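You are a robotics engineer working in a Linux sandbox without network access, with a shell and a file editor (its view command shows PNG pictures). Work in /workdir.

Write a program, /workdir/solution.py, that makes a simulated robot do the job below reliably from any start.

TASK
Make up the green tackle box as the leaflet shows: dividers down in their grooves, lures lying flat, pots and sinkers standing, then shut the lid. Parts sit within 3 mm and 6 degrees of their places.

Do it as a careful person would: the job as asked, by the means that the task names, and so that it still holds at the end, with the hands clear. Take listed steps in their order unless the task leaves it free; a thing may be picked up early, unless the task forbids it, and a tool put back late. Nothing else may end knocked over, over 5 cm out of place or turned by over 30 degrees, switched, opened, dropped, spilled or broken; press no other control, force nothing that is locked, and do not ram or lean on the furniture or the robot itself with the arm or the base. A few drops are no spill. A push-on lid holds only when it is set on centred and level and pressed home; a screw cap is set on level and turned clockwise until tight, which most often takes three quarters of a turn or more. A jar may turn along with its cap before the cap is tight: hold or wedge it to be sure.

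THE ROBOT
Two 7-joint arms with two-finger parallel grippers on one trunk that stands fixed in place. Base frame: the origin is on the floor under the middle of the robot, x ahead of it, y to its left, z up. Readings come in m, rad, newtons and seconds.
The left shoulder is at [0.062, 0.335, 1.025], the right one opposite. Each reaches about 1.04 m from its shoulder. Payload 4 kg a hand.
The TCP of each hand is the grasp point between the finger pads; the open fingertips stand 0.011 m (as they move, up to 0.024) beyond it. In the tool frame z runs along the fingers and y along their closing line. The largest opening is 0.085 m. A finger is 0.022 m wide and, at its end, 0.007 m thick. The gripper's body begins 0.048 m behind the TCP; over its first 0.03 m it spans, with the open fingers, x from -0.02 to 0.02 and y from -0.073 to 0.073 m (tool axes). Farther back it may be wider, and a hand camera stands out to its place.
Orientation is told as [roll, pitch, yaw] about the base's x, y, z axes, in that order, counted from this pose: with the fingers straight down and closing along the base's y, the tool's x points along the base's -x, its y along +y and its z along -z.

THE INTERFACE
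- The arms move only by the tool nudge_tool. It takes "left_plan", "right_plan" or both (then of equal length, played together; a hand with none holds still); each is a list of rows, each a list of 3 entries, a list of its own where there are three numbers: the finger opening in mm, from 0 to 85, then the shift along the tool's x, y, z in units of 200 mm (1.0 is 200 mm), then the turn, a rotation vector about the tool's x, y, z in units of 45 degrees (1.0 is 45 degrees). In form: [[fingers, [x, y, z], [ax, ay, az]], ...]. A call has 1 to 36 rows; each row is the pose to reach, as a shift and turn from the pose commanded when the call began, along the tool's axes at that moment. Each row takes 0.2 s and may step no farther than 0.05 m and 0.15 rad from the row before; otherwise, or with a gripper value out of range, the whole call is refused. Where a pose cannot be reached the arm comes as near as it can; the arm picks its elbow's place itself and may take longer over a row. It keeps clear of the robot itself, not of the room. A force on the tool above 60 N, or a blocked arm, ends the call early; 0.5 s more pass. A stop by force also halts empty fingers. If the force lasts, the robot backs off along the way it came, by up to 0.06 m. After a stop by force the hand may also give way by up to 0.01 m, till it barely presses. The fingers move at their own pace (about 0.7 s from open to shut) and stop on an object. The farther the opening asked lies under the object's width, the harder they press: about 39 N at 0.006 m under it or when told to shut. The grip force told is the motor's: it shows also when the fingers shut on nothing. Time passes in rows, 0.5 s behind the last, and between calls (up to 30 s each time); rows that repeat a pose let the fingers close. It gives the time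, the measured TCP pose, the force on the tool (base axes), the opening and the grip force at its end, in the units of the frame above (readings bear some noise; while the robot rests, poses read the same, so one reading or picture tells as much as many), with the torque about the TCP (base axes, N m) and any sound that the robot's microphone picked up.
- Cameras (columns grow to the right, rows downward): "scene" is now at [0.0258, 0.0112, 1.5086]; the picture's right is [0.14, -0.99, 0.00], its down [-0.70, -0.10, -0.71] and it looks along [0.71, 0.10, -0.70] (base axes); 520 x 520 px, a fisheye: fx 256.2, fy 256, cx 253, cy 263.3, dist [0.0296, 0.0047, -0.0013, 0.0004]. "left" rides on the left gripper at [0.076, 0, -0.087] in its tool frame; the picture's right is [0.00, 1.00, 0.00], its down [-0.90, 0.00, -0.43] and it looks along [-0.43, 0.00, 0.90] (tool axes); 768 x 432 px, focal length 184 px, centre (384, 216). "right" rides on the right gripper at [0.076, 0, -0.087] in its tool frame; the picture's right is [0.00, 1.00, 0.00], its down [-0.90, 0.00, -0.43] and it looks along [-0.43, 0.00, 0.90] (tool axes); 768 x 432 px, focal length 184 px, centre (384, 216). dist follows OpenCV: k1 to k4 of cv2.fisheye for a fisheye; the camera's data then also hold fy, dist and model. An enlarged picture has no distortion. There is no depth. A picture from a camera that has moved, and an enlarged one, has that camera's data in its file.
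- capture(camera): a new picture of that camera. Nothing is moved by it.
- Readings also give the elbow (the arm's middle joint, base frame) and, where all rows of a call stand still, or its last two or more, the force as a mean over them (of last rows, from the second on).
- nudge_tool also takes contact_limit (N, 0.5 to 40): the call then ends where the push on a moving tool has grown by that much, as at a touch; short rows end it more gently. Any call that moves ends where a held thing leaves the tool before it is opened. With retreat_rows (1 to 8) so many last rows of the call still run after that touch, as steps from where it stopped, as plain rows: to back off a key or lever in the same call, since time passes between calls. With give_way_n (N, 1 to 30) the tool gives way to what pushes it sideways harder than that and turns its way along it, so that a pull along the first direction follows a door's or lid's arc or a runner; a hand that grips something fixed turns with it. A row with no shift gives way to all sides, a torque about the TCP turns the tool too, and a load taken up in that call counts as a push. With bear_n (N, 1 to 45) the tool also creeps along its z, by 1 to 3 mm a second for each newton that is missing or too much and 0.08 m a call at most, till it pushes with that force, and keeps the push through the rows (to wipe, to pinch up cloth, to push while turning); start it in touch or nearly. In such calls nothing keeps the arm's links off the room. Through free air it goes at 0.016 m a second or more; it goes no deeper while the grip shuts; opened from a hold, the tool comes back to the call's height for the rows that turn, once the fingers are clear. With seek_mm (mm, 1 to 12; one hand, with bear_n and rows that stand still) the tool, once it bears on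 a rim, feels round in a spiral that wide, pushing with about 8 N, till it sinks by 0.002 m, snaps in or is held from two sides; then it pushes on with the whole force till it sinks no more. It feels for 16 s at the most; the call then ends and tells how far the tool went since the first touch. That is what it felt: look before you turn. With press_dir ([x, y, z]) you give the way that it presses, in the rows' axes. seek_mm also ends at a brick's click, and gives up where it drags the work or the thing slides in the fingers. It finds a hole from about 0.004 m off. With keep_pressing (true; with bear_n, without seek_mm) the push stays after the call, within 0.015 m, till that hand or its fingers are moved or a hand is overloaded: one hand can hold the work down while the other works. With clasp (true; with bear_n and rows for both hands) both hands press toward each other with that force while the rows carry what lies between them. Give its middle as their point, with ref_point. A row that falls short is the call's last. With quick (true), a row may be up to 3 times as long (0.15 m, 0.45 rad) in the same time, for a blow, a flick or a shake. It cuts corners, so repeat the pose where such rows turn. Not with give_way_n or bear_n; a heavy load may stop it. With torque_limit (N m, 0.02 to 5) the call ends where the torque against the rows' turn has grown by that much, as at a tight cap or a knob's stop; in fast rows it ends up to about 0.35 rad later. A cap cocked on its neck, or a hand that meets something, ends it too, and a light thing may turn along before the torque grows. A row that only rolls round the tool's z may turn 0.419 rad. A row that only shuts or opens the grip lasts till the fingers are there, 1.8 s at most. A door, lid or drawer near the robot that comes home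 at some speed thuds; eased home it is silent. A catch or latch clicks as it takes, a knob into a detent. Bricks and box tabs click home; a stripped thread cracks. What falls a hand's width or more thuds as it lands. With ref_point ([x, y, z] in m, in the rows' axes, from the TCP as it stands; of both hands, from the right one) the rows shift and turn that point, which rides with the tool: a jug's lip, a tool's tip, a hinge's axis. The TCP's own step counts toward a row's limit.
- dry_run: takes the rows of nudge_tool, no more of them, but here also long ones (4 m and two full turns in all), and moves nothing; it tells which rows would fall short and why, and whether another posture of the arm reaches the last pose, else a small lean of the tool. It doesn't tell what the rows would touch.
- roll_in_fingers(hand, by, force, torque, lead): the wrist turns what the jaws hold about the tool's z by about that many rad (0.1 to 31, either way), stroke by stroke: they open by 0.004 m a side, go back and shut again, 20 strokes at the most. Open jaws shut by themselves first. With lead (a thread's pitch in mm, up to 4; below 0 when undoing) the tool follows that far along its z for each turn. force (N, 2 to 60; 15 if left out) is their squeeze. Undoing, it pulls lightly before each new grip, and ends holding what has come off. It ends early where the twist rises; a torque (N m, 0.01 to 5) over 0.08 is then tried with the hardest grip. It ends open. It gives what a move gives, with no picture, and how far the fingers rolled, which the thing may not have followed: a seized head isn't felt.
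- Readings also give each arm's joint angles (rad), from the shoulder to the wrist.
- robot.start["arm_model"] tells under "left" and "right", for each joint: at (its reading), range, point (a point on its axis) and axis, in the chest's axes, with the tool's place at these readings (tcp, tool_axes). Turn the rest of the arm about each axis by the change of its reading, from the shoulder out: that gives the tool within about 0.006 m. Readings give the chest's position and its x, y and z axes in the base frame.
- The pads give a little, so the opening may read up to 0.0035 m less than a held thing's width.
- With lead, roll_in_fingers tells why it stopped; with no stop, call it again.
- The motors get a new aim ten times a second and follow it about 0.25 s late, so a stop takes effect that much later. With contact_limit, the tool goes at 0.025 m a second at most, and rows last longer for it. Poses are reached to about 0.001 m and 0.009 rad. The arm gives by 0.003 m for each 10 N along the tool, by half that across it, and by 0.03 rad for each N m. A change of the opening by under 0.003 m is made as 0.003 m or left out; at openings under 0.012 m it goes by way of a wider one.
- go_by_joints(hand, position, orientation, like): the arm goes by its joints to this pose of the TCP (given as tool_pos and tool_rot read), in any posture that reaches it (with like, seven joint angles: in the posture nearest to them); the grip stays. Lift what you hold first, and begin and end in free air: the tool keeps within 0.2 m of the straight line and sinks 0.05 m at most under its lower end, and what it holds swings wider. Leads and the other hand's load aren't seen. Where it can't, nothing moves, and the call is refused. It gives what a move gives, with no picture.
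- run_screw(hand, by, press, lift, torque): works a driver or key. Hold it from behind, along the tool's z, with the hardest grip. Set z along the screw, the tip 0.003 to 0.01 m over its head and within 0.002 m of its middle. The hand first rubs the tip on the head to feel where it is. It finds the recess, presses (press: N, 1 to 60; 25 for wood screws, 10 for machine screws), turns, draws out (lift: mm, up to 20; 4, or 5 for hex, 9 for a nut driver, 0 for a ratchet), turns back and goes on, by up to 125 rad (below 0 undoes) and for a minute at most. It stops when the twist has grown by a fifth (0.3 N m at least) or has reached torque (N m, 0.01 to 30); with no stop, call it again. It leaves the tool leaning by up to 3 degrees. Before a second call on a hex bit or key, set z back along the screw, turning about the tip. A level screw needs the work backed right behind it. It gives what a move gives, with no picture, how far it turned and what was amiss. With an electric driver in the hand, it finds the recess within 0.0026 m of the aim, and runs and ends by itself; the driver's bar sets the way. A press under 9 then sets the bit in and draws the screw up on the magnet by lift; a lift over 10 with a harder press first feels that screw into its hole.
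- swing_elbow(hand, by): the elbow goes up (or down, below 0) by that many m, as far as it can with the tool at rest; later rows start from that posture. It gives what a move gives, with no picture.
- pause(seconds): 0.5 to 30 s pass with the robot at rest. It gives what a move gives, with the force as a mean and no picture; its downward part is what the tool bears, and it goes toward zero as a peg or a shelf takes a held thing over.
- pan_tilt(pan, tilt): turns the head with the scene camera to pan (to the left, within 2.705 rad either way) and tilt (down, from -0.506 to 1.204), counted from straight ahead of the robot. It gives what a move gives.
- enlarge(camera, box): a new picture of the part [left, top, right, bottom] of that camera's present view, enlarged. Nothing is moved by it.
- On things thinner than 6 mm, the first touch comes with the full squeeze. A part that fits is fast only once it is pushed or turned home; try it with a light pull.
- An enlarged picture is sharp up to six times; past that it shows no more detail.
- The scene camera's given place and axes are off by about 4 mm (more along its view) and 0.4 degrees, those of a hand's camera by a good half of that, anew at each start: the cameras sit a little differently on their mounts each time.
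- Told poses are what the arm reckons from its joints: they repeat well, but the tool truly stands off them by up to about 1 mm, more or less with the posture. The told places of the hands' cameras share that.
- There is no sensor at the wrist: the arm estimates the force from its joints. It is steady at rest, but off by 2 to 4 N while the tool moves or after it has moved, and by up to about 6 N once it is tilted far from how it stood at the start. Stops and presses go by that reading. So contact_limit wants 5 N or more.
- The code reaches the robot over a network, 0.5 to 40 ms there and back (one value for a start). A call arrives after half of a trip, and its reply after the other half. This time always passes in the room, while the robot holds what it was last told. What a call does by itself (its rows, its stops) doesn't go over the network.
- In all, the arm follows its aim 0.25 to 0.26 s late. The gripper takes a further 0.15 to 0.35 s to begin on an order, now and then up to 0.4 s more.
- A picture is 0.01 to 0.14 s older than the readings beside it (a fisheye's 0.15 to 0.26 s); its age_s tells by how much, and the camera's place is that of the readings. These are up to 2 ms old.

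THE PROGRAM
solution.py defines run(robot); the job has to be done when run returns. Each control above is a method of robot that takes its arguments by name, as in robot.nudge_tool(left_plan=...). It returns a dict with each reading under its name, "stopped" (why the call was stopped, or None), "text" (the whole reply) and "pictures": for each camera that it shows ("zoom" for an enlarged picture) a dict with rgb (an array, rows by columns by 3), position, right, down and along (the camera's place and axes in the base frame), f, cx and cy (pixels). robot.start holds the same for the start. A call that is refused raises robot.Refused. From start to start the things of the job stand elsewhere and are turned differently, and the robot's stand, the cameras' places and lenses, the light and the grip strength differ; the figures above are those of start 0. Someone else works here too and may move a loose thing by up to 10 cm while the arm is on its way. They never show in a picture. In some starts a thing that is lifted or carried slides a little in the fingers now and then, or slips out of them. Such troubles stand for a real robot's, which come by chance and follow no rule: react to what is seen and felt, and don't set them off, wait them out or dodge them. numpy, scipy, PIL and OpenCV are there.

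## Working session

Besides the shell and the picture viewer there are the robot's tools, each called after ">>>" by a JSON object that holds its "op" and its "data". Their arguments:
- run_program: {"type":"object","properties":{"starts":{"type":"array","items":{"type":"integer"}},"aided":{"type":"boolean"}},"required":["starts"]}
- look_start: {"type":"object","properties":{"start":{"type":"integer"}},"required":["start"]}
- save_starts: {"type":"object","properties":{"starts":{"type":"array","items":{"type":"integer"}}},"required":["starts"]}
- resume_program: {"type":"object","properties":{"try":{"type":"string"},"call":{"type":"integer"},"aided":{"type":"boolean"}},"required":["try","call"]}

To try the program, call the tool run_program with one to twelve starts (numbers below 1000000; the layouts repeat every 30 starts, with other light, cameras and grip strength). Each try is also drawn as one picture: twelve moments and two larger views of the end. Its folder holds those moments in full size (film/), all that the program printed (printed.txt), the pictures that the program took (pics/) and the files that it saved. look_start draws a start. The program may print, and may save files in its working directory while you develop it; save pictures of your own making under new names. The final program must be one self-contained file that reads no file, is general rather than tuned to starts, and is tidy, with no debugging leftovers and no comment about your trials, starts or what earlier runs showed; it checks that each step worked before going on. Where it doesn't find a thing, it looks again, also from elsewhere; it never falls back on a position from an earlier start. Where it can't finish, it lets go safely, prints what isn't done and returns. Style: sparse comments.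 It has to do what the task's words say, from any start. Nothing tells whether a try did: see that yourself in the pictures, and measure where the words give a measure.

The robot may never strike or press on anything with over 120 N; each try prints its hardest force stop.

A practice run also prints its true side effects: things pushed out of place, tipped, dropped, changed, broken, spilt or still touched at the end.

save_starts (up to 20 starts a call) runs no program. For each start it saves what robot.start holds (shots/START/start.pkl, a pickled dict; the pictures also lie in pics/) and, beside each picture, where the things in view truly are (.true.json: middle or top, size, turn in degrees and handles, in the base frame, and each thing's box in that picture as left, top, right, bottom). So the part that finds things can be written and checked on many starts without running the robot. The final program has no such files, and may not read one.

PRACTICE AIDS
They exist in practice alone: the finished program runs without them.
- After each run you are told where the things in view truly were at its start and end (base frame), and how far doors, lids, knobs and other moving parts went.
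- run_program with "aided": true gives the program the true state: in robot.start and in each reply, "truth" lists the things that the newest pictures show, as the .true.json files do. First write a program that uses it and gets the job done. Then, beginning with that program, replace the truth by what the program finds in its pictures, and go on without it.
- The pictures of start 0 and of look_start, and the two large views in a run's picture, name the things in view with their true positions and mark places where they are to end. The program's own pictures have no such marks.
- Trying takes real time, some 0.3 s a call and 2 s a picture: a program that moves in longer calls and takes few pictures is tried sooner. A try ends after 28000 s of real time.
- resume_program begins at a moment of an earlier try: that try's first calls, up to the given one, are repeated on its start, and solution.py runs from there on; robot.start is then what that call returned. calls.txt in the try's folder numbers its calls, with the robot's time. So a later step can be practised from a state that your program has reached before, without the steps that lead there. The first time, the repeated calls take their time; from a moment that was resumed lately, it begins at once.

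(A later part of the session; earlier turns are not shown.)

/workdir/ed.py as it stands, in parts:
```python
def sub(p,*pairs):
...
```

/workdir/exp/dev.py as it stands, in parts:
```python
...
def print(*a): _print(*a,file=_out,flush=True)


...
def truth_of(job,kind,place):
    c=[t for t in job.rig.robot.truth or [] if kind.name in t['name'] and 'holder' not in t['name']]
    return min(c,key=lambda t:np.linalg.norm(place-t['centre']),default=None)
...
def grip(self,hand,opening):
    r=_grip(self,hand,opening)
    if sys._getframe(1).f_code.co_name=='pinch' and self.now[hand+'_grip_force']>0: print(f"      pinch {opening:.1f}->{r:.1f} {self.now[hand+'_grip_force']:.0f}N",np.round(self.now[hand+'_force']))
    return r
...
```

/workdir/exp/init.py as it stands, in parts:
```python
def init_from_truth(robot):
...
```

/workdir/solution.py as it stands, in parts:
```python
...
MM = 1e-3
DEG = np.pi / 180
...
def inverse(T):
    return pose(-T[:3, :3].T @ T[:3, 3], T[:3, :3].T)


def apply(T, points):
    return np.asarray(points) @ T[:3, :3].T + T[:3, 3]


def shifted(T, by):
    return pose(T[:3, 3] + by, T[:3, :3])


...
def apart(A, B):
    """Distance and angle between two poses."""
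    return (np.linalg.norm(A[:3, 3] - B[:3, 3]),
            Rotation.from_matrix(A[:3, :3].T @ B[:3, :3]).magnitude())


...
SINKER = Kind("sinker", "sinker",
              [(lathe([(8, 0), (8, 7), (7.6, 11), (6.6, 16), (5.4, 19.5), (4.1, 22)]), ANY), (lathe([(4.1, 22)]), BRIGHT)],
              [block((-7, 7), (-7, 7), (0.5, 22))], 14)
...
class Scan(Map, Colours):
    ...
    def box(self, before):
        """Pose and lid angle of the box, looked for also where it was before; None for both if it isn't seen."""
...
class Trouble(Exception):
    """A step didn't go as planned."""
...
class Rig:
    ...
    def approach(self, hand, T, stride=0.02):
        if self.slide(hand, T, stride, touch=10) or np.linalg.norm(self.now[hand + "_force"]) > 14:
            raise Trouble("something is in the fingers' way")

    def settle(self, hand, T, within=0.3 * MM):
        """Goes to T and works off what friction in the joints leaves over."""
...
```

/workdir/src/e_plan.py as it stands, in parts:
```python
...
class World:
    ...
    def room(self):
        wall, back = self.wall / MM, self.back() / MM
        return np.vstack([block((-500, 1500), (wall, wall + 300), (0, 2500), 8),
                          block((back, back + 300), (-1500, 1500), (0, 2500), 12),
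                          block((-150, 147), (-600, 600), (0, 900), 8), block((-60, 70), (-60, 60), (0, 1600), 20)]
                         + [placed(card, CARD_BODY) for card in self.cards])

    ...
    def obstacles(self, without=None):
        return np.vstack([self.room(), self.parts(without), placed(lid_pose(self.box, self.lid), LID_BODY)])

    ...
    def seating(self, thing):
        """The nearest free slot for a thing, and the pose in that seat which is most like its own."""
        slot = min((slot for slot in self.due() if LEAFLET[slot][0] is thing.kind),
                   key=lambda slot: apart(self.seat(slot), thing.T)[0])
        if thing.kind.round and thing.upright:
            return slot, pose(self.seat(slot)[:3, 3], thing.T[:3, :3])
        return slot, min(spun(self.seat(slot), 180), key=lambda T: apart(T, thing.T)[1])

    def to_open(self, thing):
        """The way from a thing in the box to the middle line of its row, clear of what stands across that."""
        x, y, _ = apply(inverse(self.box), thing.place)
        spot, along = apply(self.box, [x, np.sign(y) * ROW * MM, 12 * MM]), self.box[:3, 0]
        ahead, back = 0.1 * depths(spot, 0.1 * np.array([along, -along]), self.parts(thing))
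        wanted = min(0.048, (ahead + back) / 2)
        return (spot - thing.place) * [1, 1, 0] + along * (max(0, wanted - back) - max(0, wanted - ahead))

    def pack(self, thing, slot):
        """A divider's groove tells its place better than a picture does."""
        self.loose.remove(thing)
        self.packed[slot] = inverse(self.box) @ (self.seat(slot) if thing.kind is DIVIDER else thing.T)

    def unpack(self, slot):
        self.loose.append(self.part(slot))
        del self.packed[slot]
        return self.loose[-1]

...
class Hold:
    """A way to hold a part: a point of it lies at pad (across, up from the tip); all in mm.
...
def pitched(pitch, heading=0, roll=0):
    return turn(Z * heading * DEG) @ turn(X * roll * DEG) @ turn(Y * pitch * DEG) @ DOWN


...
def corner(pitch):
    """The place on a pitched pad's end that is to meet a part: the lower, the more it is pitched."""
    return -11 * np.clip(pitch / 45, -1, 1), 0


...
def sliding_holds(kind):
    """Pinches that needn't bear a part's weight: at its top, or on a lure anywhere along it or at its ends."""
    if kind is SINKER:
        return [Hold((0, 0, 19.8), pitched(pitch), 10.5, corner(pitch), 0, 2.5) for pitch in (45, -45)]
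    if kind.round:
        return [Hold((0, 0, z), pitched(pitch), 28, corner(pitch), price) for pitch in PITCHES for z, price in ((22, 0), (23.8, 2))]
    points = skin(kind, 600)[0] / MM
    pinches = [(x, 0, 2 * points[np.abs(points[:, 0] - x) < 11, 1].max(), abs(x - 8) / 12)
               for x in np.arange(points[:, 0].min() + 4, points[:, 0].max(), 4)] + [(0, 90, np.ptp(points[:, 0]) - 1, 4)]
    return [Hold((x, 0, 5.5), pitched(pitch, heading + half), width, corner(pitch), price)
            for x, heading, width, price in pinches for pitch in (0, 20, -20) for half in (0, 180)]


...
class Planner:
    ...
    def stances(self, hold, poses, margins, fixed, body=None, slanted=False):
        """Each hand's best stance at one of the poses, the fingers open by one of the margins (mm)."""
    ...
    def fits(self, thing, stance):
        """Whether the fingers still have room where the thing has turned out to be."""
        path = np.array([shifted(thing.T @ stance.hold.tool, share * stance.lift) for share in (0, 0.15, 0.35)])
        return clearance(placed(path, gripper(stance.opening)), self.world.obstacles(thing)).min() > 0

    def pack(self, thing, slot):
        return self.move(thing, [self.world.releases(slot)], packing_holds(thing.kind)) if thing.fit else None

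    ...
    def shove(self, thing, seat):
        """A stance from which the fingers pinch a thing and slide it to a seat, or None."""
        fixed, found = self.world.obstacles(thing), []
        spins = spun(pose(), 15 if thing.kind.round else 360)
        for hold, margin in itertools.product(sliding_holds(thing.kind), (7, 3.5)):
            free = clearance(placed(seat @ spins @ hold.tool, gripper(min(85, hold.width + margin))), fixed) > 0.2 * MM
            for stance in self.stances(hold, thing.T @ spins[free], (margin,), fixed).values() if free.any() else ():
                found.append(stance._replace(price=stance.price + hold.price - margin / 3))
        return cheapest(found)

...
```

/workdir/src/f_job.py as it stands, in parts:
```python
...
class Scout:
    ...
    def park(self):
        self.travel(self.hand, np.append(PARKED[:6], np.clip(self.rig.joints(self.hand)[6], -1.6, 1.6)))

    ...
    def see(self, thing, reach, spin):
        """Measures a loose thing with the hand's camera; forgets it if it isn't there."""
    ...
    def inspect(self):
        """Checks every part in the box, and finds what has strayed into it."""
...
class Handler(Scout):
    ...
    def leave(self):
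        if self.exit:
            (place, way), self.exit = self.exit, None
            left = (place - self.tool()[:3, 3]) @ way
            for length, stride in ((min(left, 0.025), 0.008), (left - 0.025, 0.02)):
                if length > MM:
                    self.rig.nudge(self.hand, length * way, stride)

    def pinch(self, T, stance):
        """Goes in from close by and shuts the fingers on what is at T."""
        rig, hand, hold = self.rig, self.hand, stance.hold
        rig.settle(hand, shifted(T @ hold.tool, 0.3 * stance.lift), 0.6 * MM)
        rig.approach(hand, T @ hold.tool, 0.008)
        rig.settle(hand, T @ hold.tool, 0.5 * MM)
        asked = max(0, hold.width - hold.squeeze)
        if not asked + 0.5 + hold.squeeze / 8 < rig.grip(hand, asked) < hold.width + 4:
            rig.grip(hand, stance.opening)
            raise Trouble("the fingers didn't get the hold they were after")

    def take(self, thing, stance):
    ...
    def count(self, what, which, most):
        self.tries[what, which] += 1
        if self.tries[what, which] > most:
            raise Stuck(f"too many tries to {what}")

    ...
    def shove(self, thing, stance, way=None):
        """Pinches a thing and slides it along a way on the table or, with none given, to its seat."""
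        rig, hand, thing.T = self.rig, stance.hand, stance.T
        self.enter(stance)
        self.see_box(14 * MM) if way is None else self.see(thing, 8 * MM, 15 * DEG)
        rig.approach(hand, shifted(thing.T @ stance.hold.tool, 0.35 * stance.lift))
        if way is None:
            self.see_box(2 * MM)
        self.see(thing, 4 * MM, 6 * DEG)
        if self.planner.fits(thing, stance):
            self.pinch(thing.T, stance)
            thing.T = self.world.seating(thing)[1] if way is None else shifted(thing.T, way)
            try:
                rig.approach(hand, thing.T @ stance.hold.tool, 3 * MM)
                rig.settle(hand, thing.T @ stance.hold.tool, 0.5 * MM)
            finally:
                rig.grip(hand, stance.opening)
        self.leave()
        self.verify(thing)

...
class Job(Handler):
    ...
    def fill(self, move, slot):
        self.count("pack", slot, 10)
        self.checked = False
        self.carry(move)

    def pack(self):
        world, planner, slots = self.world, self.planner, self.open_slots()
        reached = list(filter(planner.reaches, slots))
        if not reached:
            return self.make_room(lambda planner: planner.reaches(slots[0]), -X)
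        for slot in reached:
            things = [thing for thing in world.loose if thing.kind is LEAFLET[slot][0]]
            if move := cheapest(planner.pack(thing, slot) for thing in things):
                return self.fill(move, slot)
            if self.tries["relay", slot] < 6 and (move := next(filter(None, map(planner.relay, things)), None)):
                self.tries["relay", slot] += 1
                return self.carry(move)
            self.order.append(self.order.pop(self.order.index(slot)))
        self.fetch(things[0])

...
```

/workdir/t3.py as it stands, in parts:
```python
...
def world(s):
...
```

```bash
cd /workdir; cat t6.py; cat exp/init.py; cat exp/x.py; cat src/d_rig.py; grep -n -B1 -A12 "^\[596 \|^\[729 1049s\] take" runs/042_start129/log.txt | cut -c1-200 | head -50
```

```text
from t0 import *
# usage: t6.py COLS RUN:a-b ... : hand pictures with their fits
ims=[]
for spec in sys.argv[2:]:
  r,ab=spec.split(':'); a,b=map(int,ab.split('-'))
  for e in load(r):
    if 'pic' not in e or not a<=e['n']<=b: continue
    im=(255*(e['pic']['rgb']/255.)**0.8).astype(np.uint8)
    for f in sorted(e.get('fits',[])[-3:],key=lambda f:f['q'])[-1:]:
        sh=f['shape']; sh=[k for k in KINDS if k.name==sh[0]][0].shape if isinstance(sh[0],str) else sh
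        v=View(e['pic'],f['camera'],placed(toolpose(e['read'],e['cam']),gripper(e['read'][e['cam']+'_width']*1e3))); draw(v,[(f['T'],sh)],f['blockers'],im)
    cv2.putText(im,f"{r[9:]} {e['n']} {e['by'][0]} "+' '.join('%.2f'%f['q'] for f in e.get('fits',[])[-3:]),(5,25),0,0.8,(255,255,0),2); ims.append(im)
c=int(sys.argv[1])
mont(ims,c,scale=min(1,1.86/c))
def init_from_truth(robot):
    job=Job(robot)
    for h in HANDS: job.calibrate(h)
    job.survey(); robot.capture(camera='scene'); w=job.world; w.loose=[t for t in w.loose if not w.racked(t) and w.off_box(t.place)>0 and t.quality>0.6]
    t=[t for t in robot.truth if t['name'].endswith('tackle box')][0]; w.box[:2,3]=t['centre'][:2]
    for s,(k,r,n) in enumerate(LEAFLET):
        if any(k.name in u['name'] and np.linalg.norm(u['centre'][:2]-w.seat(s)[:2,3])<0.008 for u in robot.truth):
            w.packed[s]=inverse(w.box)@w.seat(s)
            if k.form=='lure':
                u=robot.things(k.name)[0]
                if np.cos(u['yaw']*DEG-yaw_of(w.box))<0: w.packed[s]=w.packed[s]@pose(rot=turn(Z*np.pi))
    job.prepared=True; print('packed',sorted(w.packed)); return job
def _run_rest(job):
    upset=False
    while not job.shut:
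        try:
            if upset: job.regroup()
            upset=False; job.step()
        except Trouble as e: print('Looking again',e); job.count('x',None,6); upset=True
    job.withdraw()

def main(robot):
    global TMAX
    TMAX=1e9
    job=Job(robot)
    for h in HANDS: job.calibrate(h)
    job.survey(); w=job.world; job.prepared=True; rig=job.rig; P=job.planner
    cases=[(4,16.4,5.5,4),(6.5,16.3,5.5,4),(4,16.4,5.5,1.5),(6.5,16.3,5.5,1.5),(6.5,16.3,2.5,1.5),(13.5,14,1.7,4)]
    k=0; th=None
    for n in range(90):
        if robot.last['t']>1000: break
        try:
            if th is None:
                for t in w.strays(): w.loose.remove(t) if False else None
                S=[t for t in w.loose if t.kind is SINKER and t.upright and t not in w.strays()]
                if not S: break
                seat=w.box@pose(np.array([groove((4.5,7.5,1.5)[3-len(S)]),-ROW,FLOOR])*MM)
                m=P.move(S[0],[spun(seat,90)],[Hold((0,0,3),pitched(p),16.4,corner(p)) for p in (0,12,-12)])
                if not m: w.loose.remove(S[0]); continue
                job.book=lambda t:None
                job.carry(m); th=w.loose[-1]; continue
            z,width,sq,op=cases[k%len(cases)]; k+=1
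            th.T=pose(th.T[:3,3],w.box[:3,:3]); st=None
            for p in (45,-45,30,-30,15,-15,0):
                hold=Hold((0,0,z),pitched(p),width,corner(45*np.sign(p)),0,sq,19.8-z)
                st=st or cheapest(P.stances(hold,spun(th.T,90),(7,),w.obstacles(th),SINKER.body).values())
            hold=st.hold
            job.take(th,st) 
            if not job.held: continue
            hand=job.hand; G=pose(seat[:3,3],th.T[:3,:3]); G=w.box@pose(np.array([(inverse(w.box)@seat)[0,3]/MM,-ROW,FLOOR])*MM); G[:3,:3]=th.T[:3,:3]
            rig.settle(hand,shifted(G@hold.tool,(hold.drop+0.012)*Z)); rig.settle(hand,shifted(G@hold.tool,hold.drop*Z))
            robot.capture(camera=hand); u=truth_of(job,SINKER,G[:3,3])
            rig.grip(hand,width+op); job.held=None; w.loose.append(th); th.T=G; job.exit=job.tool()[:3,3]+0.05*Z,Z; job.leave()
            robot.capture(camera=hand); v=truth_of(job,SINKER,G[:3,3])
            print('RESULT',z,sq,op,brief(st,job).split()[-1],np.round((np.array(v['centre'])-u['centre'])@G[:3,:2]/MM,0),'t',v['tilt'])
            if v['tilt']>5: th.T=pose(np.array(v['centre'])-0.011*Z); th=None
            else: job.see(th,12*MM,12*DEG)
        except Trouble as e:
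            print('RESULT trouble',e)
            try:
                job.regroup()
                if job.held: job.set_down()
            except Trouble as e: print('again',e)
            if th not in w.loose: th=None
    job.park()


# ---------------------------------------------------------------- the robot

class Trouble(Exception):
    """A step didn't go as planned."""


class Blocked(Trouble):
    """The arm can't get to a posture."""


def finger_lines(opening):
    """Sharp edges of both fingers, in the tool's frame."""
    lines = np.array([[(11, 1.6, -33), (11, 1.6, -6)], [(11, 6.7, -32), (11, 6.7, -14)],
                      [(-11, 0.1, -28), (-11, 0.1, -7)], [(7.5, 9.2, -6.7), (7.5, 11, -6.7)],
                      [(11, 0.6, -3), (11, 6, -3)]]) + [0, opening / 2, tip_depth(opening)]
    return [(line * [1, s, 1] * MM, ANY) for s in (-1, 1) for line in lines]


class Rig:
    """Moves the arms and takes pictures."""

    def __init__(self, robot):
        self.robot, self.now = robot, robot.start
        self.chains = {hand: Chain(robot.start, hand) for hand in HANDS}
        self.asked = {hand: min(85.0, self.width(hand)) for hand in HANDS}
        self.mounts = {hand: inverse(self.tool(hand)) @ View(robot.start["pictures"][hand]).camera for hand in HANDS}
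        self.head = None

    def tool(self, hand):
        return pose(self.now[hand + "_tool_pos"],
                    Rotation.from_euler("xyz", self.now[hand + "_tool_rot"]).as_matrix() @ DOWN)

    def joints(self, hand):
        return np.array(self.now[hand + "_joint angles"])

    def width(self, hand):
        return self.now[hand + "_width"] / MM

    def follow(self, hand, poses, touch=None):
        """One row for each pose; tells whether it ended at a touch of so many newtons."""
        steps = inverse(self.tool(hand)) @ np.array(poses)
        rows = [[float(self.asked[hand]), (step[:3, 3] / 0.2).tolist(),
                 (Rotation.from_matrix(step[:3, :3]).as_rotvec() / (45 * DEG)).tolist()] for step in steps]
        try:
            self.now = self.robot.nudge_tool(**{hand + "_plan": rows}, **({"contact_limit": touch} if touch else {}))
        except self.robot.Refused as refusal:
            raise Trouble(str(refusal))
        stopped = self.now["stopped"]
        if stopped and not (touch and "as was asked" in stopped):
            raise Trouble(stopped)
        return bool(stopped)

    def slide(self, hand, T, stride=0.02, touch=None):
        start = self.tool(hand)
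        way, spin = T[:3, 3] - start[:3, 3], Rotation.from_matrix(T[:3, :3] @ start[:3, :3].T).as_rotvec()
        if np.linalg.norm(spin) > 40 * DEG:
            raise Trouble("the hand would have to turn too far")
        rows = int(min(36, 1 + max(np.linalg.norm(way) / stride, np.linalg.norm(spin) / 0.12)))
        return self.follow(hand, [pose(start[:3, 3] + way * s, turn(spin * s) @ start[:3, :3])
                                  for s in np.arange(1, rows + 1) / rows], touch)

    def nudge(self, hand, by, stride=0.02, touch=None):
        return self.slide(hand, shifted(self.tool(hand), by), stride, touch)

    def approach(self, hand, T, stride=0.02):
        if self.slide(hand, T, stride, touch=10) or np.linalg.norm(self.now[hand + "_force"]) > 14:
            raise Trouble("something is in the fingers' way")

    def settle(self, hand, T, within=0.3 * MM):
        """Goes to T and works off what friction in the joints leaves over."""
        for _ in range(5):
            miss = apply(self.tool(hand), Z * 0.024) - apply(T, Z * 0.024)
            if np.linalg.norm(miss * [1, 1, 0.5]) < within and apart(self.tool(hand), T)[1] < 0.5 * DEG:
                return
            self.approach(hand, T)
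        if apart(self.tool(hand), T)[0] > 2 * MM:
            raise Trouble("the arm falls short")

    def grip(self, hand, opening):
        self.asked[hand] = min(opening, 85)
        self.follow(hand, [self.tool(hand)])
        return self.width(hand)

    def swing(self, hand, q, halvings=3):
        T = self.chains[hand].forward(q)[0][0]
        try:
            self.now = self.robot.go_by_joints(
                hand=hand, position=T[:3, 3].tolist(), like=q.tolist(),
                orientation=Rotation.from_matrix(T[:3, :3] @ DOWN).as_euler("xyz").tolist())
        except self.robot.Refused as refusal:
            if not halvings:
                raise Blocked(str(refusal))
            for stop in ((self.joints(hand) + q) / 2, q):
                self.swing(hand, stop, halvings - 1)
        if self.now["stopped"]:
            raise Blocked(self.now["stopped"])

    def look(self, hand, points):
        """The hand camera's picture of the part of its view that holds the points."""
        camera = self.tool(hand) @ self.mounts[hand]
        local = apply(inverse(camera), points)
        size = np.array([768, 432])
        pixels = np.clip(size / 2 + 183.5 * local[:, :2] / np.maximum(local[:, 2:], 0.01), 0, size)
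        half = size * np.clip((np.ptp(pixels, axis=0) / size).max() / 2, 1 / 12, 0.49)
        middle = np.clip((pixels.min(0) + pixels.max(0)) / 2, half, size - half)
        reply = self.robot.enlarge(camera=hand, box=np.rint([middle - half, middle + half]).astype(int).ravel().tolist())
        return View(reply["pictures"]["zoom"], camera, placed(self.tool(hand), gripper(self.width(hand))))

    def calibrate(self, hand):
        """How well the hand's camera shows the fingers, and how it sits on its mount by that."""
        sights, mount = [], self.mounts[hand]
        for opening in (85, 20):
            width = self.grip(hand, opening)
            view = self.look(hand, apply(self.tool(hand), corners((-11, 11), (-width / 2 - 22, width / 2 + 22), (-20, 30))))
            view.camera, view.blockers = mount, view.blockers[:0]
            sights.append((view, finger_lines(width)))
        moves = shifts(5 * MM, mount[:3, 0], mount[:3, 1]) + shifts(9 * MM, mount[:3, 2])
        fine = [move / 4 for move in moves] + turns(0.1 * DEG, X, Y) + turns(0.4 * DEG, Z)
        T, quality = max((fit(fit(pose(Z * start * MM), sights, moves)[0], sights, fine) for start in range(-12, 13, 3)),
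                         key=lambda f: f[1])
        return quality, inverse(T) @ mount

    def overlook(self, place, half):
        """The scene camera's picture of what lies round a place."""
        if self.head is None:
            self.now = self.robot.pan_tilt(pan=0.0, tilt=0.9)
            self.head = self.robot.capture(camera="scene")["pictures"]["scene"]
        head = self.head
        x, y, z = (np.dot(place - head["position"], head[k]) for k in ("right", "down", "along"))
        angle = np.arctan2(np.hypot(x, y), z)
        middle = [head["cx"], head["cy"]] + unit(np.array([x, y])) * head["f"] * angle * (1 + head["dist"][0] * angle ** 2)
        box = np.clip(np.rint([middle - half, middle + half]), 0, len(head["rgb"]))
        return View(self.robot.enlarge(camera="scene", box=box.astype(int).ravel().tolist())["pictures"]["zoom"])
171-      book 14 [1. 2. 0.] -0.0 q0.86 LOOSE
172:[596 809s] clear sinker@[0.547 0.137 0.754] box[-108.  -28.   15.]
173:[596 809s] shove sinker@[0.547 0.137 0.754] box[-108.  -28.   15.] left p0.9 w10.5 o17.5 lean45
174-Looking again: the sinker isn't where it was
175-[604 830s] survey
176-      stock True missing [] lid 129 red0.85 sin0.44
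177-[611 834s] inspect
178-      book 0 [0.2 0.6 0.1] -0.1 q0.91 
179-      book 1 [-0.3 -0.1 -0.1] -0.0 q0.90 
180-      book 2 [ 0.2 -0.5  0. ] 0.2 q0.89 
181-      book 4 [-0.2 -0.3  0.2] 0.1 q0.90 
182-      book 5 [-0.1 -0.5  0.1] 0.4 q0.90 
183-      book 6 [-0.3 -0.4 -0. ] -0.5 q0.84 
184-      book 7 [-0.5  0.1 -0. ] 0.5 q0.74 
185-      book 8 [-1.1 -0.3 -0. ] 0.1 q0.78 
--
218-[729 1049s] clear sinker@[0.547 0.136 0.754] box[-107.  -27.   15.]
219:[729 1049s] take divider@[0.545 0.125 0.758] box[-96. -29.  19.] right p1.3 w2.5 o19.5 lean0
220-      see q0.94 [-0.5  0. ] t0
221-      see q0.93 [-0.6  0.3] t0
222-Looking again: something is in the fingers' way
223-[743 1097s] survey
224-      stock True missing ['divider'] lid 129 red0.85 sin0.88
225-[750 1100s] inspect
226-      locate divider [-96. -29.  19.] t0 q0.87 err [-1.  0. -1.] t0 5.7s
227-      locate sinker -
228-      locate divider [-96. -29.  19.] t0 q0.89 err [-1. -0. -1.] t0 3.1s
229-      locate sinker [-108.  -27.   15.] t0 q0.87 err [-1.  0. -3.] t0 5.5s
230-      book 0 [ 0.2  0.5 -0.1] -0.0 q0.91 
231-      book 1 [-0.2  0.  -0.3] -0.0 q0.91 
```

```bash
cd /workdir; cat src/bb_things.py; sed -n 1,149p src/c_see.py
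```

```text
# ---------------------------------------------------------------- the things (sizes in mm)

# A shape is a list of convex pieces: points, and the mix of colours that drops across their outline.
ANY, BRIGHT, GREEN = np.zeros(3), np.ones(3) / 3, np.array([-0.5, 1.0, 0.0])
FLOOR, RIM, ROW, PITCH = 4.0, 34.0, 29.5, 24.0
HINGE = np.array([0, 62.5, 34.5]) * MM
LID_LENGTH, LID_STOP = 123.0, 125 * DEG
LURE_PROFILE = np.array([(0.1, -0.5), (0.6, -0.27), (0.92, -0.04), (1, 0.17), (0.88, 0.34), (0.56, 0.46), (0.14, 0.5)])


def corners(x, y, z):
    return grid(np.atleast_1d(x), np.atleast_1d(y), np.atleast_1d(z)) * MM


def lathe(profile):
    angle = np.arange(36) * 10 * DEG
    return np.vstack([np.stack([r * np.cos(angle), r * np.sin(angle), z + 0 * angle], 1) for r, z in profile]) * MM


def groove(number):
    return -120 + PITCH * number


WALLS = [((-123, 123), (-60.5, -57.5)), ((-123, 123), (57.5, 60.5)), ((-120, 120), (-1.5, 1.5)),
         ((-123, -120), (-57.5, 57.5)), ((120, 123), (-57.5, 57.5)), ((22.5, 25.5), (1.5, 57.5))]
BOX_SHAPE = [(corners(x, y, RIM), GREEN) for x, y in WALLS]
BOX_BODY = np.array([block((-123, 123), (-60, 60), (0, FLOOR))] + [block(x, y, (0, RIM)) for x, y in WALLS]
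                    + [block((groove(k) - 3.45, groove(k) + 3.45), y, (0, RIM))
                       for k in range(1, 10) for y in ((-57.5, -54.5), (-4.5, 4.5), (54.5, 57.5))])
BOX_OUTSIDE = block((-123, 123), (-61, 64), (0, RIM))
LID_FRAME = [((-123, -119), (-LID_LENGTH, -2)), ((119, 123), (-LID_LENGTH, -2)), ((-123, 123), (-LID_LENGTH, -119))]
LID_SHAPE = ([(corners(x, y, (-0.5, 2.5)), np.array([-1.0, 1.0, 0.0])) for x, y in LID_FRAME]
             + [(corners((-22, 22), (-132, -120), (-8, 3)), np.array([1.0, 0.0, -1.0]))])
LID_OPAQUE = np.array([block(x, y, (-0.5, 2.5)) for x, y in LID_FRAME] + [block((-22, 22), (-133, -118), (-9, 4))])
LID_BODY = np.array([block((-123, 123), (-60, 0), (-0.5, 3), 1), block((-122, 122), (1 - LID_LENGTH, -60), (-0.5, 3), 4),
                     block((-22, 22), (-133, -118), (-9, 4), 4)])
RACK_SLOTS = [pose((0.034 * (k - 2.5), 0, 6 * MM)) for k in range(6)]
RACK_SHAPE = [(corners((-98, 98), (-22, 22), (0, 16)), np.array([1.0, 0.0, -1.0]))]
RACK_BODY = np.array([block((-98, 98), (-22, 22), (0, 6))]
                     + [block(np.clip([x - 12, x + 12], -98, 98), (-22, 22), (0, 16)) for x in range(-102, 103, 34)])
CARD_SIZE, CARD_LEAN = (420, 300), pose(rot=turn(Y * 29 * DEG))
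CARD_SHAPE = [(apply(CARD_LEAN, corners(0, (-210, 210), (0, 300))), BRIGHT)]
CARD_BODY = np.vstack([placed(CARD_LEAN, block((0, 10), (-210, 210), (0, 300), 8)),
                       block((140, 200), (-210, 210), (0, 262), 8), block((70, 140), (-210, 210), (0, 125), 8)])


class Kind:
    """One sort of part. It stands on its origin; a lure's head is at +x, a divider is thin along x."""

    def __init__(self, name, form, shape, body, width, hue=None):
        self.name, self.form, self.shape, self.width, self.hue = name, form, shape, width, hue
        self.body = np.array(body)
        self.cloud = np.vstack([cloud for cloud, _ in shape])
        self.middle = (self.cloud.min(0) + self.cloud.max(0)) / 2
        self.height = self.cloud[:, 2].max()
        self.round = form in ("pot", "sinker")
        fall, axis = {"divider": (90, 1.25), "pot": (90, 14), "sinker": (101, 7.3), "lure": (0, 0)}[form]
        tipped = turn(Y * fall * DEG)
        self.fallen = pose(Z * axis * MM - tipped @ self.middle, tipped) if fall else None
        self.flip = pose(self.middle) @ pose(rot=turn(X * np.pi)) @ pose(-self.middle)
        self.rests = [(pose(), 0)] + [(self.fallen, 0.02)] * bool(fall) + [(self.flip, 0.05)] * (form == "pot")


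def divider():
    """Its two lower corners are cut, to lead it into the grooves."""
    tops = [corners((-1.25, 1.25), y, 29.5) for y in (-27.5, 27.5)]
    cuts = [np.vstack([corners((-1.25, 1.25), s * 25.2, 0), corners((-1.25, 1.25), s * 27.5, 2.3)]) for s in (-1, 1)]
    shape = [(np.vstack(tops), BRIGHT), (np.vstack(tops + cuts), ANY)] + [(piece, ANY) for piece in tops + cuts]
    return Kind("divider", "divider", shape, [block((-1.25, 1.25), (-27.5, 27.5), (0.5, 29.5))], 2.5, (25, 65))


def lure(name, length, width, height, cue, hue):
    cloud = lathe(LURE_PROFILE)[:, [2, 0, 1]] * [length + 1.5, width / 2, height / 2] + Z * (height / 2 - 0.2) * MM
    body = [block((-length / 2, 0), (-0.42 * width, 0.42 * width), (1, height - 1)),
            block((0, length / 2), (-width / 2, width / 2), (0.5, height))]
    return Kind(name, "lure", [(cloud, np.array(cue))], body, width, hue)


def pot(name, cue, hue):
    shape = [(lathe([(14, 19), (14, 25), (13.3, 26)]), np.array(cue)), (lathe([(12.6, 0), (13, 1), (13.2, 19), (14, 25)]), ANY)]
    return Kind(name, "pot", shape, [block((-12, 12), (-12, 12), (0.5, 26))], 28, hue)


DIVIDER = divider()
SINKER = Kind("sinker", "sinker",
              [(lathe([(8, 0), (8, 7), (7.6, 11), (6.6, 16), (5.4, 19.5), (4.1, 22)]), ANY), (lathe([(4.1, 22)]), BRIGHT)],
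              [block((-7, 7), (-7, 7), (0.5, 22))], 14)
POPPER = lure("white popper", 78, 22, 17, (1, 0, 0), None)
CRANK = lure("orange crank", 54, 24, 17, (0.8, 0, -0.5), (12, 64))
MINNOW = lure("green minnow", 78, 20, 16, (0, 0.8, -0.5), (58, 120))
RED = pot("red bead pot", (1, -1, 0), (-20, 14))
YELLOW = pot("yellow shot pot", (0.5, 0.5, -1), (42, 68))
BLUE = pot("blue swivel pot", (-1, 0, 1), (195, 240))
KINDS = (DIVIDER, POPPER, CRANK, MINNOW, RED, YELLOW, BLUE, SINKER)

# The leaflet: kind, row (+1 at the hinge) and the groove number at the part's middle.
LEAFLET = [(DIVIDER, 1, 4), (DIVIDER, 1, 8), (DIVIDER, 1, 9), (DIVIDER, -1, 1), (DIVIDER, -1, 3), (DIVIDER, -1, 6),
           (CRANK, -1, 4.5), (POPPER, -1, 8), (MINNOW, 1, 2),
           (YELLOW, 1, 5), (BLUE, 1, 7), (RED, -1, 2), (SINKER, 1, 8.5), (SINKER, 1, 9.53), (SINKER, -1, 0.47)]
STAGES = (range(6), range(6, 9), range(9, 15))


class Thing:
    """A part and its pose. It is sure once a hand's camera has seen it there.

    A lure may be rolled off its flat (None until that is known), or flipped: not showing its upper side.
    """

    def __init__(self, kind, T, quality=0.0, sure=False):
        self.kind, self.T, self.quality, self.sure = kind, T, quality, sure
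        self.rolled, self.flipped = None, False

    @property
    def place(self):
        return apply(self.T, self.kind.middle)

    @property
    def tilt(self):
        return np.arccos(np.clip(self.T[2, 2], -1, 1))

    @property
    def upright(self):
        return self.tilt < 2 * DEG

    @property
    def fit(self):
        """Whether it can go into its seat the way up it is."""
        return self.upright and not self.flipped

    def around(self, margin):
        """The corners of a box that holds it with a margin."""
        return apply(self.T, grid(*zip(self.kind.cloud.min(0) - margin, self.kind.cloud.max(0) + margin)))


def lid_pose(box, angle):
    return box @ pose(HINGE, turn(-X * angle))


# ---------------------------------------------------------------- pictures

class View:
    """A picture without distortion, and the camera that took it."""

    def __init__(self, picture, camera=None, blockers=()):
        self.rgb, self.blockers = picture["rgb"], np.reshape(blockers, (-1, 16))
        self.f, self.centre = picture["f"], np.array([picture["cx"], picture["cy"]]) - 0.5
        if camera is None:
            camera = pose(picture["position"], np.array([picture[k] for k in ("right", "down", "along")]).T)
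        self.camera = camera
        self.log = cv2.GaussianBlur(np.log(self.rgb.astype(np.float32) + 12), (0, 0), 0.8)

    @property
    def eye(self):
        return self.camera[:3, 3]

    def project(self, points):
        local = (points - self.eye) @ self.camera[:3, :3]
        return self.centre + self.f * local[..., :2] / np.maximum(local[..., 2:], 1e-3)

    def inside(self, pixels, border=2):
        return ((pixels > border) & (pixels < np.array(self.rgb.shape[1::-1]) - 1 - border)).all(-1)

    def sample(self, pixels):
        return cv2.remap(self.log, pixels.astype(np.float32), None, cv2.INTER_LINEAR,
                         borderMode=cv2.BORDER_REPLICATE)


class Map:
    """Pictures laid out flat on a level plane, in logarithmic colours; rows run along x."""

    STEP = 1.25 * MM

    def __init__(self, views, z, low=(0.12, -0.62), high=(1.0, 0.70)):
        self.low, self.z = np.array(low), z
        xs, ys = (np.arange(a, b, self.STEP) for a, b in zip(low, high))
        self.points = grid(xs, ys, [z]).reshape(len(xs), len(ys), 3)
        self.log = np.zeros(self.points.shape, np.float32)
        total = np.zeros(self.points.shape[:2], np.float32)
        for view in views:
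            pixels = view.project(self.points)
            edge = np.minimum(pixels, np.array(view.rgb.shape[1::-1]) - 1 - pixels).min(2)
            weight = np.clip(edge / 30, 0, 1) ** 2
            self.log += view.sample(pixels) * weight[..., None]
            total += weight
        self.seen = total > 0.005
        self.log /= np.maximum(total, 1e-6)[..., None]

    def place(self, index):
        return self.low + np.asarray(index) * self.STEP

    def index(self, place):
        return (np.asarray(place)[..., :2] - self.low) / self.STEP


def outline(T, shape, view, blockers=(), spacing=5.0):
    """Visible points on the outlines of a shape's convex pieces, their outward normals and cues."""
    found = []
    for cloud, cue in shape:
        points = apply(T, cloud)
        pixels = view.project(points)
        ring = cv2.convexHull(pixels.astype(np.float32), returnPoints=False)[:, 0]
        ring = np.append(ring, ring[0])
        sides = np.diff(pixels[ring], axis=0)
        length = np.concatenate([[0], np.cumsum(np.linalg.norm(sides, axis=1))])
        count = int(np.clip(length[-1] / spacing, 16, 120))
        at = np.interp((np.arange(count) + 0.5) / count * length[-1], length, np.arange(len(ring)))
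        k, part = np.minimum(at.astype(int), len(sides) - 1), at[:, None] % 1
        found.append(np.hstack([points[ring[k]] * (1 - part) + points[ring[k + 1]] * part,
                                unit(sides[k, ::-1] * [1, -1]), np.tile(cue, (count, 1))]))
    found = np.vstack(found)
    found = found[view.inside(view.project(found[:, :3]))]
    own = [placed(T, DIVIDER.body)] if shape is DIVIDER.shape else []
    found = found[~hidden(view.eye, found[:, :3], np.vstack([view.blockers, *blockers, *own]))]
    return found[:, :3], found[:, 3:5], found[:, 5:]


def edge_profiles(T, sights, moves, blockers, span):
    """Edge strength across the outline, and how far each move carries each outline point (pixels)."""
    parts = []
    for view, shape in sights:
        points, normals, cues = outline(T, shape, view, blockers)
        pixels = view.project(points)
        steps = moves[:, None, :3] + np.cross(moves[:, None, 3:], points - T[:3, 3])
        J = ((view.project(points + 1e-3 * steps) - pixels) * normals).sum(2).T * 1e3
        parts.append((view, pixels, normals, cues, J))
    J = np.vstack([part[4] for part in parts])
    if len(J) < 8:
        return None, None
    half = int(min(np.linalg.norm(J, axis=1).max() * span * 1.3, 150)) + 6
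    across = np.arange(-half - 1, half + 2)
    strengths = []
    for view, pixels, normals, cues, _ in parts:
        if len(pixels):
            colours = view.sample(pixels[:, None] + normals[:, None] * across[:, None])
            drop = colours[:, :-2] - colours[:, 2:]
            strengths.append(np.where(cues.any(1)[:, None], (drop * cues[:, None]).sum(2), np.abs(drop).mean(2)))
    return np.vstack(strengths), J


def fit(T, sights, moves, blockers=()):
    """Moves T, within about one of each of the moves, until each (view, shape) of sights agrees.

    A move is a shift and a turn about T's origin. Returns the pose and the share of its outline seen.
    """
    moves, random = np.array(moves, float), np.random.default_rng(0)
    total = np.zeros(len(moves))
    for span in (1.0, 0.25, 0, 0, 0):
        strength, J = edge_profiles(T, sights, moves, blockers, span)
        if strength is None:
            return T, 0.0
        half, rows = strength.shape[1] // 2, np.arange(len(J))
        crest = strength >= ndimage.maximum_filter1d(strength, 3)
        score = np.maximum(strength - 0.015, 0) * crest
        score = score / (score + 0.04)
        if span:
            best, radius = np.zeros((1, len(moves))), span
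            pace = np.median(np.linalg.norm(J, axis=1))
            while radius == span or radius * pace > 1.5:
                near = ndimage.maximum_filter1d(score, 2 * int(max(1, radius * pace / 7)) + 1)
                tries = best[random.integers(len(best), size=1500)]
                tries += radius * random.uniform(-1, 1, tries.shape)
                lines = best[0] + np.kron(np.eye(len(moves)), np.linspace(-span, span, 61)[:, None])
                tries = np.vstack([best, tries, lines])
                columns = np.clip(np.rint(tries @ J.T).astype(int) + half, 0, 2 * half)
                value = near[rows, columns].mean(1) - 0.01 * ((total + tries) ** 2).sum(1)
                best, radius = tries[np.argsort(-value)[:12]], radius / 2.5
            step = best[0]
        else:
            at = half - 3 + np.argmax(score[:, half - 3:half + 4] * np.hanning(13)[3:10], axis=1)
            before, here, after = (strength[rows, at + k] for k in (-1, 0, 1))
            miss = at - half + np.clip((after - before) / np.maximum(4 * here - 2 * before - 2 * after, 1e-6), -0.5, 0.5)
            weight = score[rows, at] / (1 + (miss / 1.2) ** 2)
            step = np.linalg.solve((J.T * weight) @ J + 4 * np.eye(len(moves)), (J.T * weight) @ miss - 4 * total)
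        total += step
        twist = step @ moves
        T = pose(T[:3, 3] + twist[:3], turn(twist[3:]) @ T[:3, :3])
    return T, float((score[rows, at] / (1 + (miss / 2.5) ** 4)).mean())


def shifts(size, *directions):
    return [np.concatenate([d * size, np.zeros(3)]) for d in directions]


def turns(size, *axes):
    return [np.concatenate([np.zeros(3), a * size]) for a in axes]
```

```bash
cd /workdir; python t6.py 3 042_start129:538-543 042_start129:597-604 042_start129:735-743 042_start130:652-660
```

```text
(no output)
```

View /workdir/v.png

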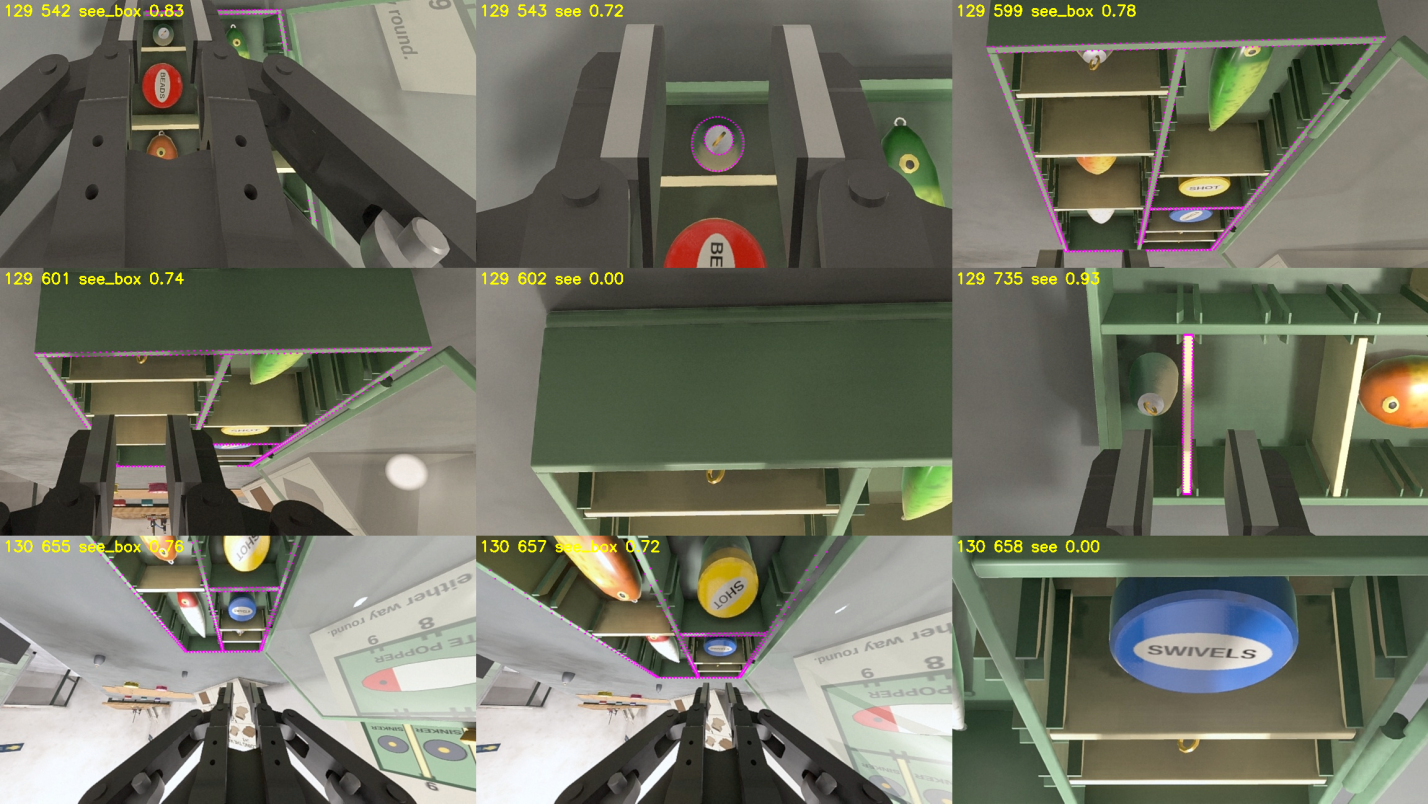

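```bash
cd /workdir; sed -n '733,745p' runs/042_start129/calls.txt | cut -c1-260; cat src/b_arm.py | sed -n 1,45p; cat t50.py
```

```text
733 1086.5 s enlarge
734 1088.9 s nudge_tool
735 1089.0 s enlarge
736 1089.8 s nudge_tool
737 1090.5 s nudge_tool
738 1091.9 s nudge_tool
739 1092.7 s nudge_tool
740 1093.4 s nudge_tool
741 1094.2 s nudge_tool
742 1095.5 s nudge_tool
743 1096.7 s nudge_tool
744 1100.0 s go_by_joints
745 1100.1 s enlarge


# ---------------------------------------------------------------- the arms

PARKED = np.array([0.0, 0.0, 0.0, 1.45, 0.0, 1.6, 0.0])


def tip_depth(opening):
    """How far the fingertips stand beyond the TCP; both in mm."""
    return float(np.interp(opening, [0, 10, 30, 50, 70, 85], [24.4, 24.3, 23.4, 20.9, 16.3, 10.7]))


def gripper(opening):
    w, tip = opening / 2, tip_depth(opening)
    out, back = (np.interp(opening, [0, 10, 30, 50, 85], at) for at in ([56, 58, 60.5, 63, 63], [64, 67, 72, 77, 88]))
    parts = []
    for s in (-1, 1):
        outer, inner = rods(np.array([[0, s * (w + 24.5), tip - 50], [0, s * (w + 7), tip - 44]]) * MM,
                            np.array([[0, s * out, -back], [0, s * 13.2, -78]]) * MM, 6.2 * MM)
        outer[3], inner[3] = 7.5 * MM, 13.5 * MM
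        parts += [block((-11, 11), (s * w, s * (w + 6.5)), (tip - 37.5, tip)),
                  block((-7.5, 7.5), (s * w, s * (w + 13)), (tip - 48, tip - 6)),
                  block((-7.5, 7.5), (s * w, s * (w + 21)), (tip - 50, tip - 34)), outer, inner]
    return np.array(parts + [
        block((-8, 8), (-out, out), (-90, -back), 6.5),
        block((-38, 38), (-42, 42), (-240, -85), 2),
        block((-20, 20), (-42, 42), (-85, -68), 2),
        block((-54, -30), (-30, 30), (-121, -78), 3),
        block((63, 97), (-16, 16), (-116, -79), 3),
        block((0, 75), (-46, 46), (-176, -123), 3)])


class Chain:
    """Kinematics of one arm, for many postures at once."""

    def __init__(self, start, hand):
        model = start["arm_model"][hand]
        axes, chest = np.array(start["chest axes"]), np.array(start["chest position"])
        self.zero, self.limits = np.array(model["at"]), np.array(model["range"])
        self.points = np.array(model["point"]) @ axes + chest
        self.axes = unit(np.array(model["axis"]) @ axes)
        self.tool = pose(np.array(model["tcp"]) @ axes + chest, (np.array(model["tool_axes"]) @ axes).T)
        self.skews = [np.cross(np.eye(3), axis) for axis in self.axes]

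    def forward(self, q):
from t33 import *
def world0(run):
    d=[e for e in pickle.load(open(f'runs/{run}/log.pkl','rb')) if 'world0' in e][0]['world0']; w=World()
    for k in 'front wall box lid rack cards'.split(): setattr(w,k,d[k])
    w.loose=[Thing([k for k in KINDS if k.name==n][0],T) for n,T in d['loose']]; return w
if __name__=='__main__':
    w=world0('030_start24'); P=Planner(FakeRig(),w)
    print(w.front,w.wall,w.box[:2,3],yaw_of(w.box)/DEG,w.lid/DEG,[(c[:2,3].round(2),round(yaw_of(c)/DEG)) for c in w.cards])
    print([(t.kind.name,t.place.round(3)) for t in w.loose if not P.gets(t)],[s for s in range(15) if not P.ahead(s).reaches(s)])
    cov=[t for t in w.loose if not P.gets(t)]
    for T in P.box_places(unit(w.box[:3,3]-cov[0].place),0.046):
        Q=P.supposing(box=T); print((T-w.box)[:2,3].round(3),[Q.gets(t) for t in cov],[s for s in range(15) if not Q.ahead(s).reaches(s)],bool(Q.lid_way()))
def world_at(run,n):
    L=pickle.load(open(f'runs/{run}/log.pkl','rb')); last=0; out=None
    for e in L:
        last=e.get('n',last)
        if 'round' in e and last<=n: out=e
    d=out['world']; w=World()
    for k in 'front wall box lid rack cards packed'.split(): setattr(w,k,d[k])
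    w.loose=[Thing([k for k in KINDS if k.name==n][0],T,sure=s) for n,T,s in d['loose']]; return w,out
```

```bash
cd /workdir; cat > /tmp/e.py <<'EOF'
from ed import sub
sub('src/e_plan.py',
("""        return [Hold((0, 0, 19.8), pitched(pitch), 10.5, corner(pitch), 0, 2.5) for pitch in (45, -45)]
""","""        return [Hold((0, 0, 19.8), pitched(45), 10.5, corner(45), 0, 2.5)]
"""),
("""    def to_open(self, thing):""","""    def lined_up(self, thing):
        \"\"\"A thing's pose; for a sinker in its cell, taken to the middle line, where alone the fingers have room.\"\"\"
        way, along = (self.seating(thing)[1] - thing.T)[:3, 3], self.box[:3, 0]
        in_cell = thing.kind is SINKER and abs(way @ along) < 5 * MM and np.linalg.norm(way) < 0.025
        return shifted(thing.T, in_cell * (way @ along) * along)

    def to_open(self, thing):"""),
("""self.stances(hold, thing.T @ spins[free], (margin,), fixed).values() if free.any() else ():""",
 """self.stances(hold, start @ spins[free], (margin,), fixed).values() if free.any() else ():"""),
("""        fixed, found = self.world.obstacles(thing), []
        spins =""","""        fixed, start, found = self.world.obstacles(thing), self.world.lined_up(thing), []
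        spins ="""),
)
sub('src/f_job.py',
("""        self.see(thing, 4 * MM, 6 * DEG)
        if self.planner.fits(thing, stance):""","""        self.see(thing, 4 * MM, 6 * DEG)
        thing.T = self.world.lined_up(thing)
        if self.planner.fits(thing, stance):"""),
("""        rig.settle(hand, shifted(T @ hold.tool, 0.3 * stance.lift), 0.6 * MM)
        rig.approach(hand, T @ hold.tool, 0.008)
        rig.settle(hand, T @ hold.tool, 0.5 * MM)
        asked = max(0, hold.width - hold.squeeze)
        if not asked + 0.5 + hold.squeeze / 8 < rig.grip(hand, asked) < hold.width + 4:
            rig.grip(hand, stance.opening)
            raise Trouble("the fingers didn't get the hold they were after")
""","""        hold.price += 1.5  # stays on a hold that fails
        rig.settle(hand, shifted(T @ hold.tool, 0.3 * stance.lift), 0.6 * MM)
        rig.approach(hand, T @ hold.tool, 0.008)
        rig.settle(hand, T @ hold.tool, 0.5 * MM)
        asked = max(0, hold.width - hold.squeeze)
        if not asked + 0.5 + hold.squeeze / 8 < rig.grip(hand, asked) < hold.width + 4:
            rig.grip(hand, stance.opening)
            raise Trouble("the fingers didn't get the hold they were after")
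        hold.price -= 1.5
"""),
("""            return self.fill(move, slot)
        self.count("clear the box", None, 40)
""","""            return self.fill(move, slot)
        if near and off < 3 * MM and askew < 6 * DEG and not stray.rolled:
            return world.pack(stray, slot)
        self.count("clear the box", None, 40)
"""),
)
EOF
python /tmp/e.py
cat > exp/x.py <<'EOF'

def main(robot):
    global TMAX
    TMAX=1e9
    job=init_from_truth(robot); w=job.world; rig=job.rig; P=job.planner
    job.inspect()
    seat0=w.seat
    for rnd,dy in enumerate((0,5,0,-3,0,10,0)):
      for slot in (14,13,12):
        if rnd>2 and slot==13: continue
        w.seat=lambda s: shifted(seat0(s),dy*MM*w.box[:3,1]*(s==slot))
        try:
            th=w.unpack(slot) if slot in w.packed else min([t for t in w.loose if t.kind is SINKER],key=lambda t:apart(t.T,seat0(slot))[0])
            st=P.shove(th,w.seating(th)[1])
            if not st: print('RESULT no stance',slot); continue
            def off():
                u=truth_of(job,SINKER,th.place); t=[t for t in robot.truth if t['name'].endswith('tackle box')][0]
                return np.round(apply(inverse(seat0(slot)),np.array(u['centre'])-np.append((np.array(t['centre'])-w.box[:3,3])[:2],0))[:2]/MM,1),u['tilt']
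            job.shove(th,st)
            print('RESULT',slot,'aim',dy,'truth',off(),'seen',np.round(apply(inverse(seat0(slot)),th.place)[:2]/MM,1))
        except Trouble as e:
            print('RESULT trouble',e); job.leave(); w.seat=seat0; job.inspect()
    w.seat=seat0
    job.park()
EOF
sh b.sh exp/dev.py exp/init.py exp/x.py; grep -n "shove\|def sliding" solution.py | head -20
```

```text
1300:def sliding_holds(kind):
1490:    def shove(self, thing, seat):
2024:    def shove(self, thing, stance, way=None):
2305:        stance = near and self.tries["pack", slot] < 6 and planner.shove(stray, seat)
2308:            return self.shove(stray, stance)
2353:            if stance := thing.upright and thing.kind is not DIVIDER and planner.shove(thing, shifted(thing.T, way)):
2354:                return self.shove(thing, stance, way)
2482:for n in 'fetch turn_over survey confirm search inspect take put set_down coax shove prepare flatten draw_box lower_lid latch make_room clear check withdraw'.split(): trace(Job,n)
2578:            st=P.shove(th,w.seating(th)[1])
2583:            job.shove(th,st)
```

>>> {"op": "resume_program", "data": {"try": "042_start129", "call": 543, "aided": true}}

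```text
start 129: the program ran to its end; ended at 1016 s after 148 calls; force stops 0; side effects: none; picture: runs/043_start129/film.png
truly, at the start (base frame, m): green tackle box middle [0.575, 0.03, 0.757], turned -90.0 degrees; box divider middle [0.408, 0.437, 0.761], turned -80.0 degrees; box divider middle [0.414, 0.403, 0.761], turned -80.0 degrees; box divider middle [0.42, 0.37, 0.761], turned -80.0 degrees; box divider middle [0.426, 0.336, 0.761], turned -80.0 degrees; box divider middle [0.432, 0.303, 0.761], turned -80.0 degrees; box divider middle [0.438, 0.269, 0.761], turned -80.0 degrees; green minnow lure middle [0.576, 0.495, 0.748], turned 66.0 degrees; white popper lure middle [0.541, 0.401, 0.748], turned 142.0 degrees; orange crank lure middle [0.635, 0.229, 0.748], turned -82.0 degrees; yellow shot pot middle [0.462, 0.045, 0.753], turned 35.0 degrees; blue swivel pot middle [0.503, -0.162, 0.753], turned 29.0 degrees; red bead pot middle [0.474, -0.301, 0.753], turned -140.0 degrees; bell sinker middle [0.46, -0.022, 0.753], turned 89.0 degrees; bell sinker middle [0.575, -0.155, 0.753], turned 149.0 degrees; bell sinker middle [0.554, -0.334, 0.753], turned 72.0 degrees
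truly, at the end (base frame, m): green tackle box middle [0.575, 0.029, 0.757], turned -90.0 degrees; box divider middle [0.546, 0.125, 0.759], turned -90.0 degrees; box divider middle [0.544, 0.005, 0.759], turned -90.0 degrees; box divider middle [0.545, 0.077, 0.759], turned -90.0 degrees; box divider middle [0.603, -0.067, 0.759], turned 90.0 degrees; box divider middle [0.604, -0.043, 0.759], turned 90.0 degrees; box divider middle [0.605, 0.052, 0.759], turned 90.0 degrees; green minnow lure middle [0.604, 0.102, 0.752], turned 90.0 degrees; white popper lure middle [0.545, -0.043, 0.752], turned 89.0 degrees; orange crank lure middle [0.544, 0.04, 0.752], turned 90.0 degrees; yellow shot pot middle [0.605, 0.028, 0.757], turned 6.0 degrees; blue swivel pot middle [0.605, -0.019, 0.757], turned 64.0 degrees; red bead pot middle [0.546, 0.101, 0.757], turned -93.0 degrees; bell sinker middle [0.603, -0.055, 0.757], turned 35.0 degrees; bell sinker middle [0.547, 0.136, 0.757], turned -133.0 degrees; bell sinker middle [0.605, -0.079, 0.757], turned 80.0 degrees
truly, parts that move: tackle box lid turns from 0 (shut) to 125 (open) degrees: 125 at the start, 125 to 125 on the way, 125 at the end
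```

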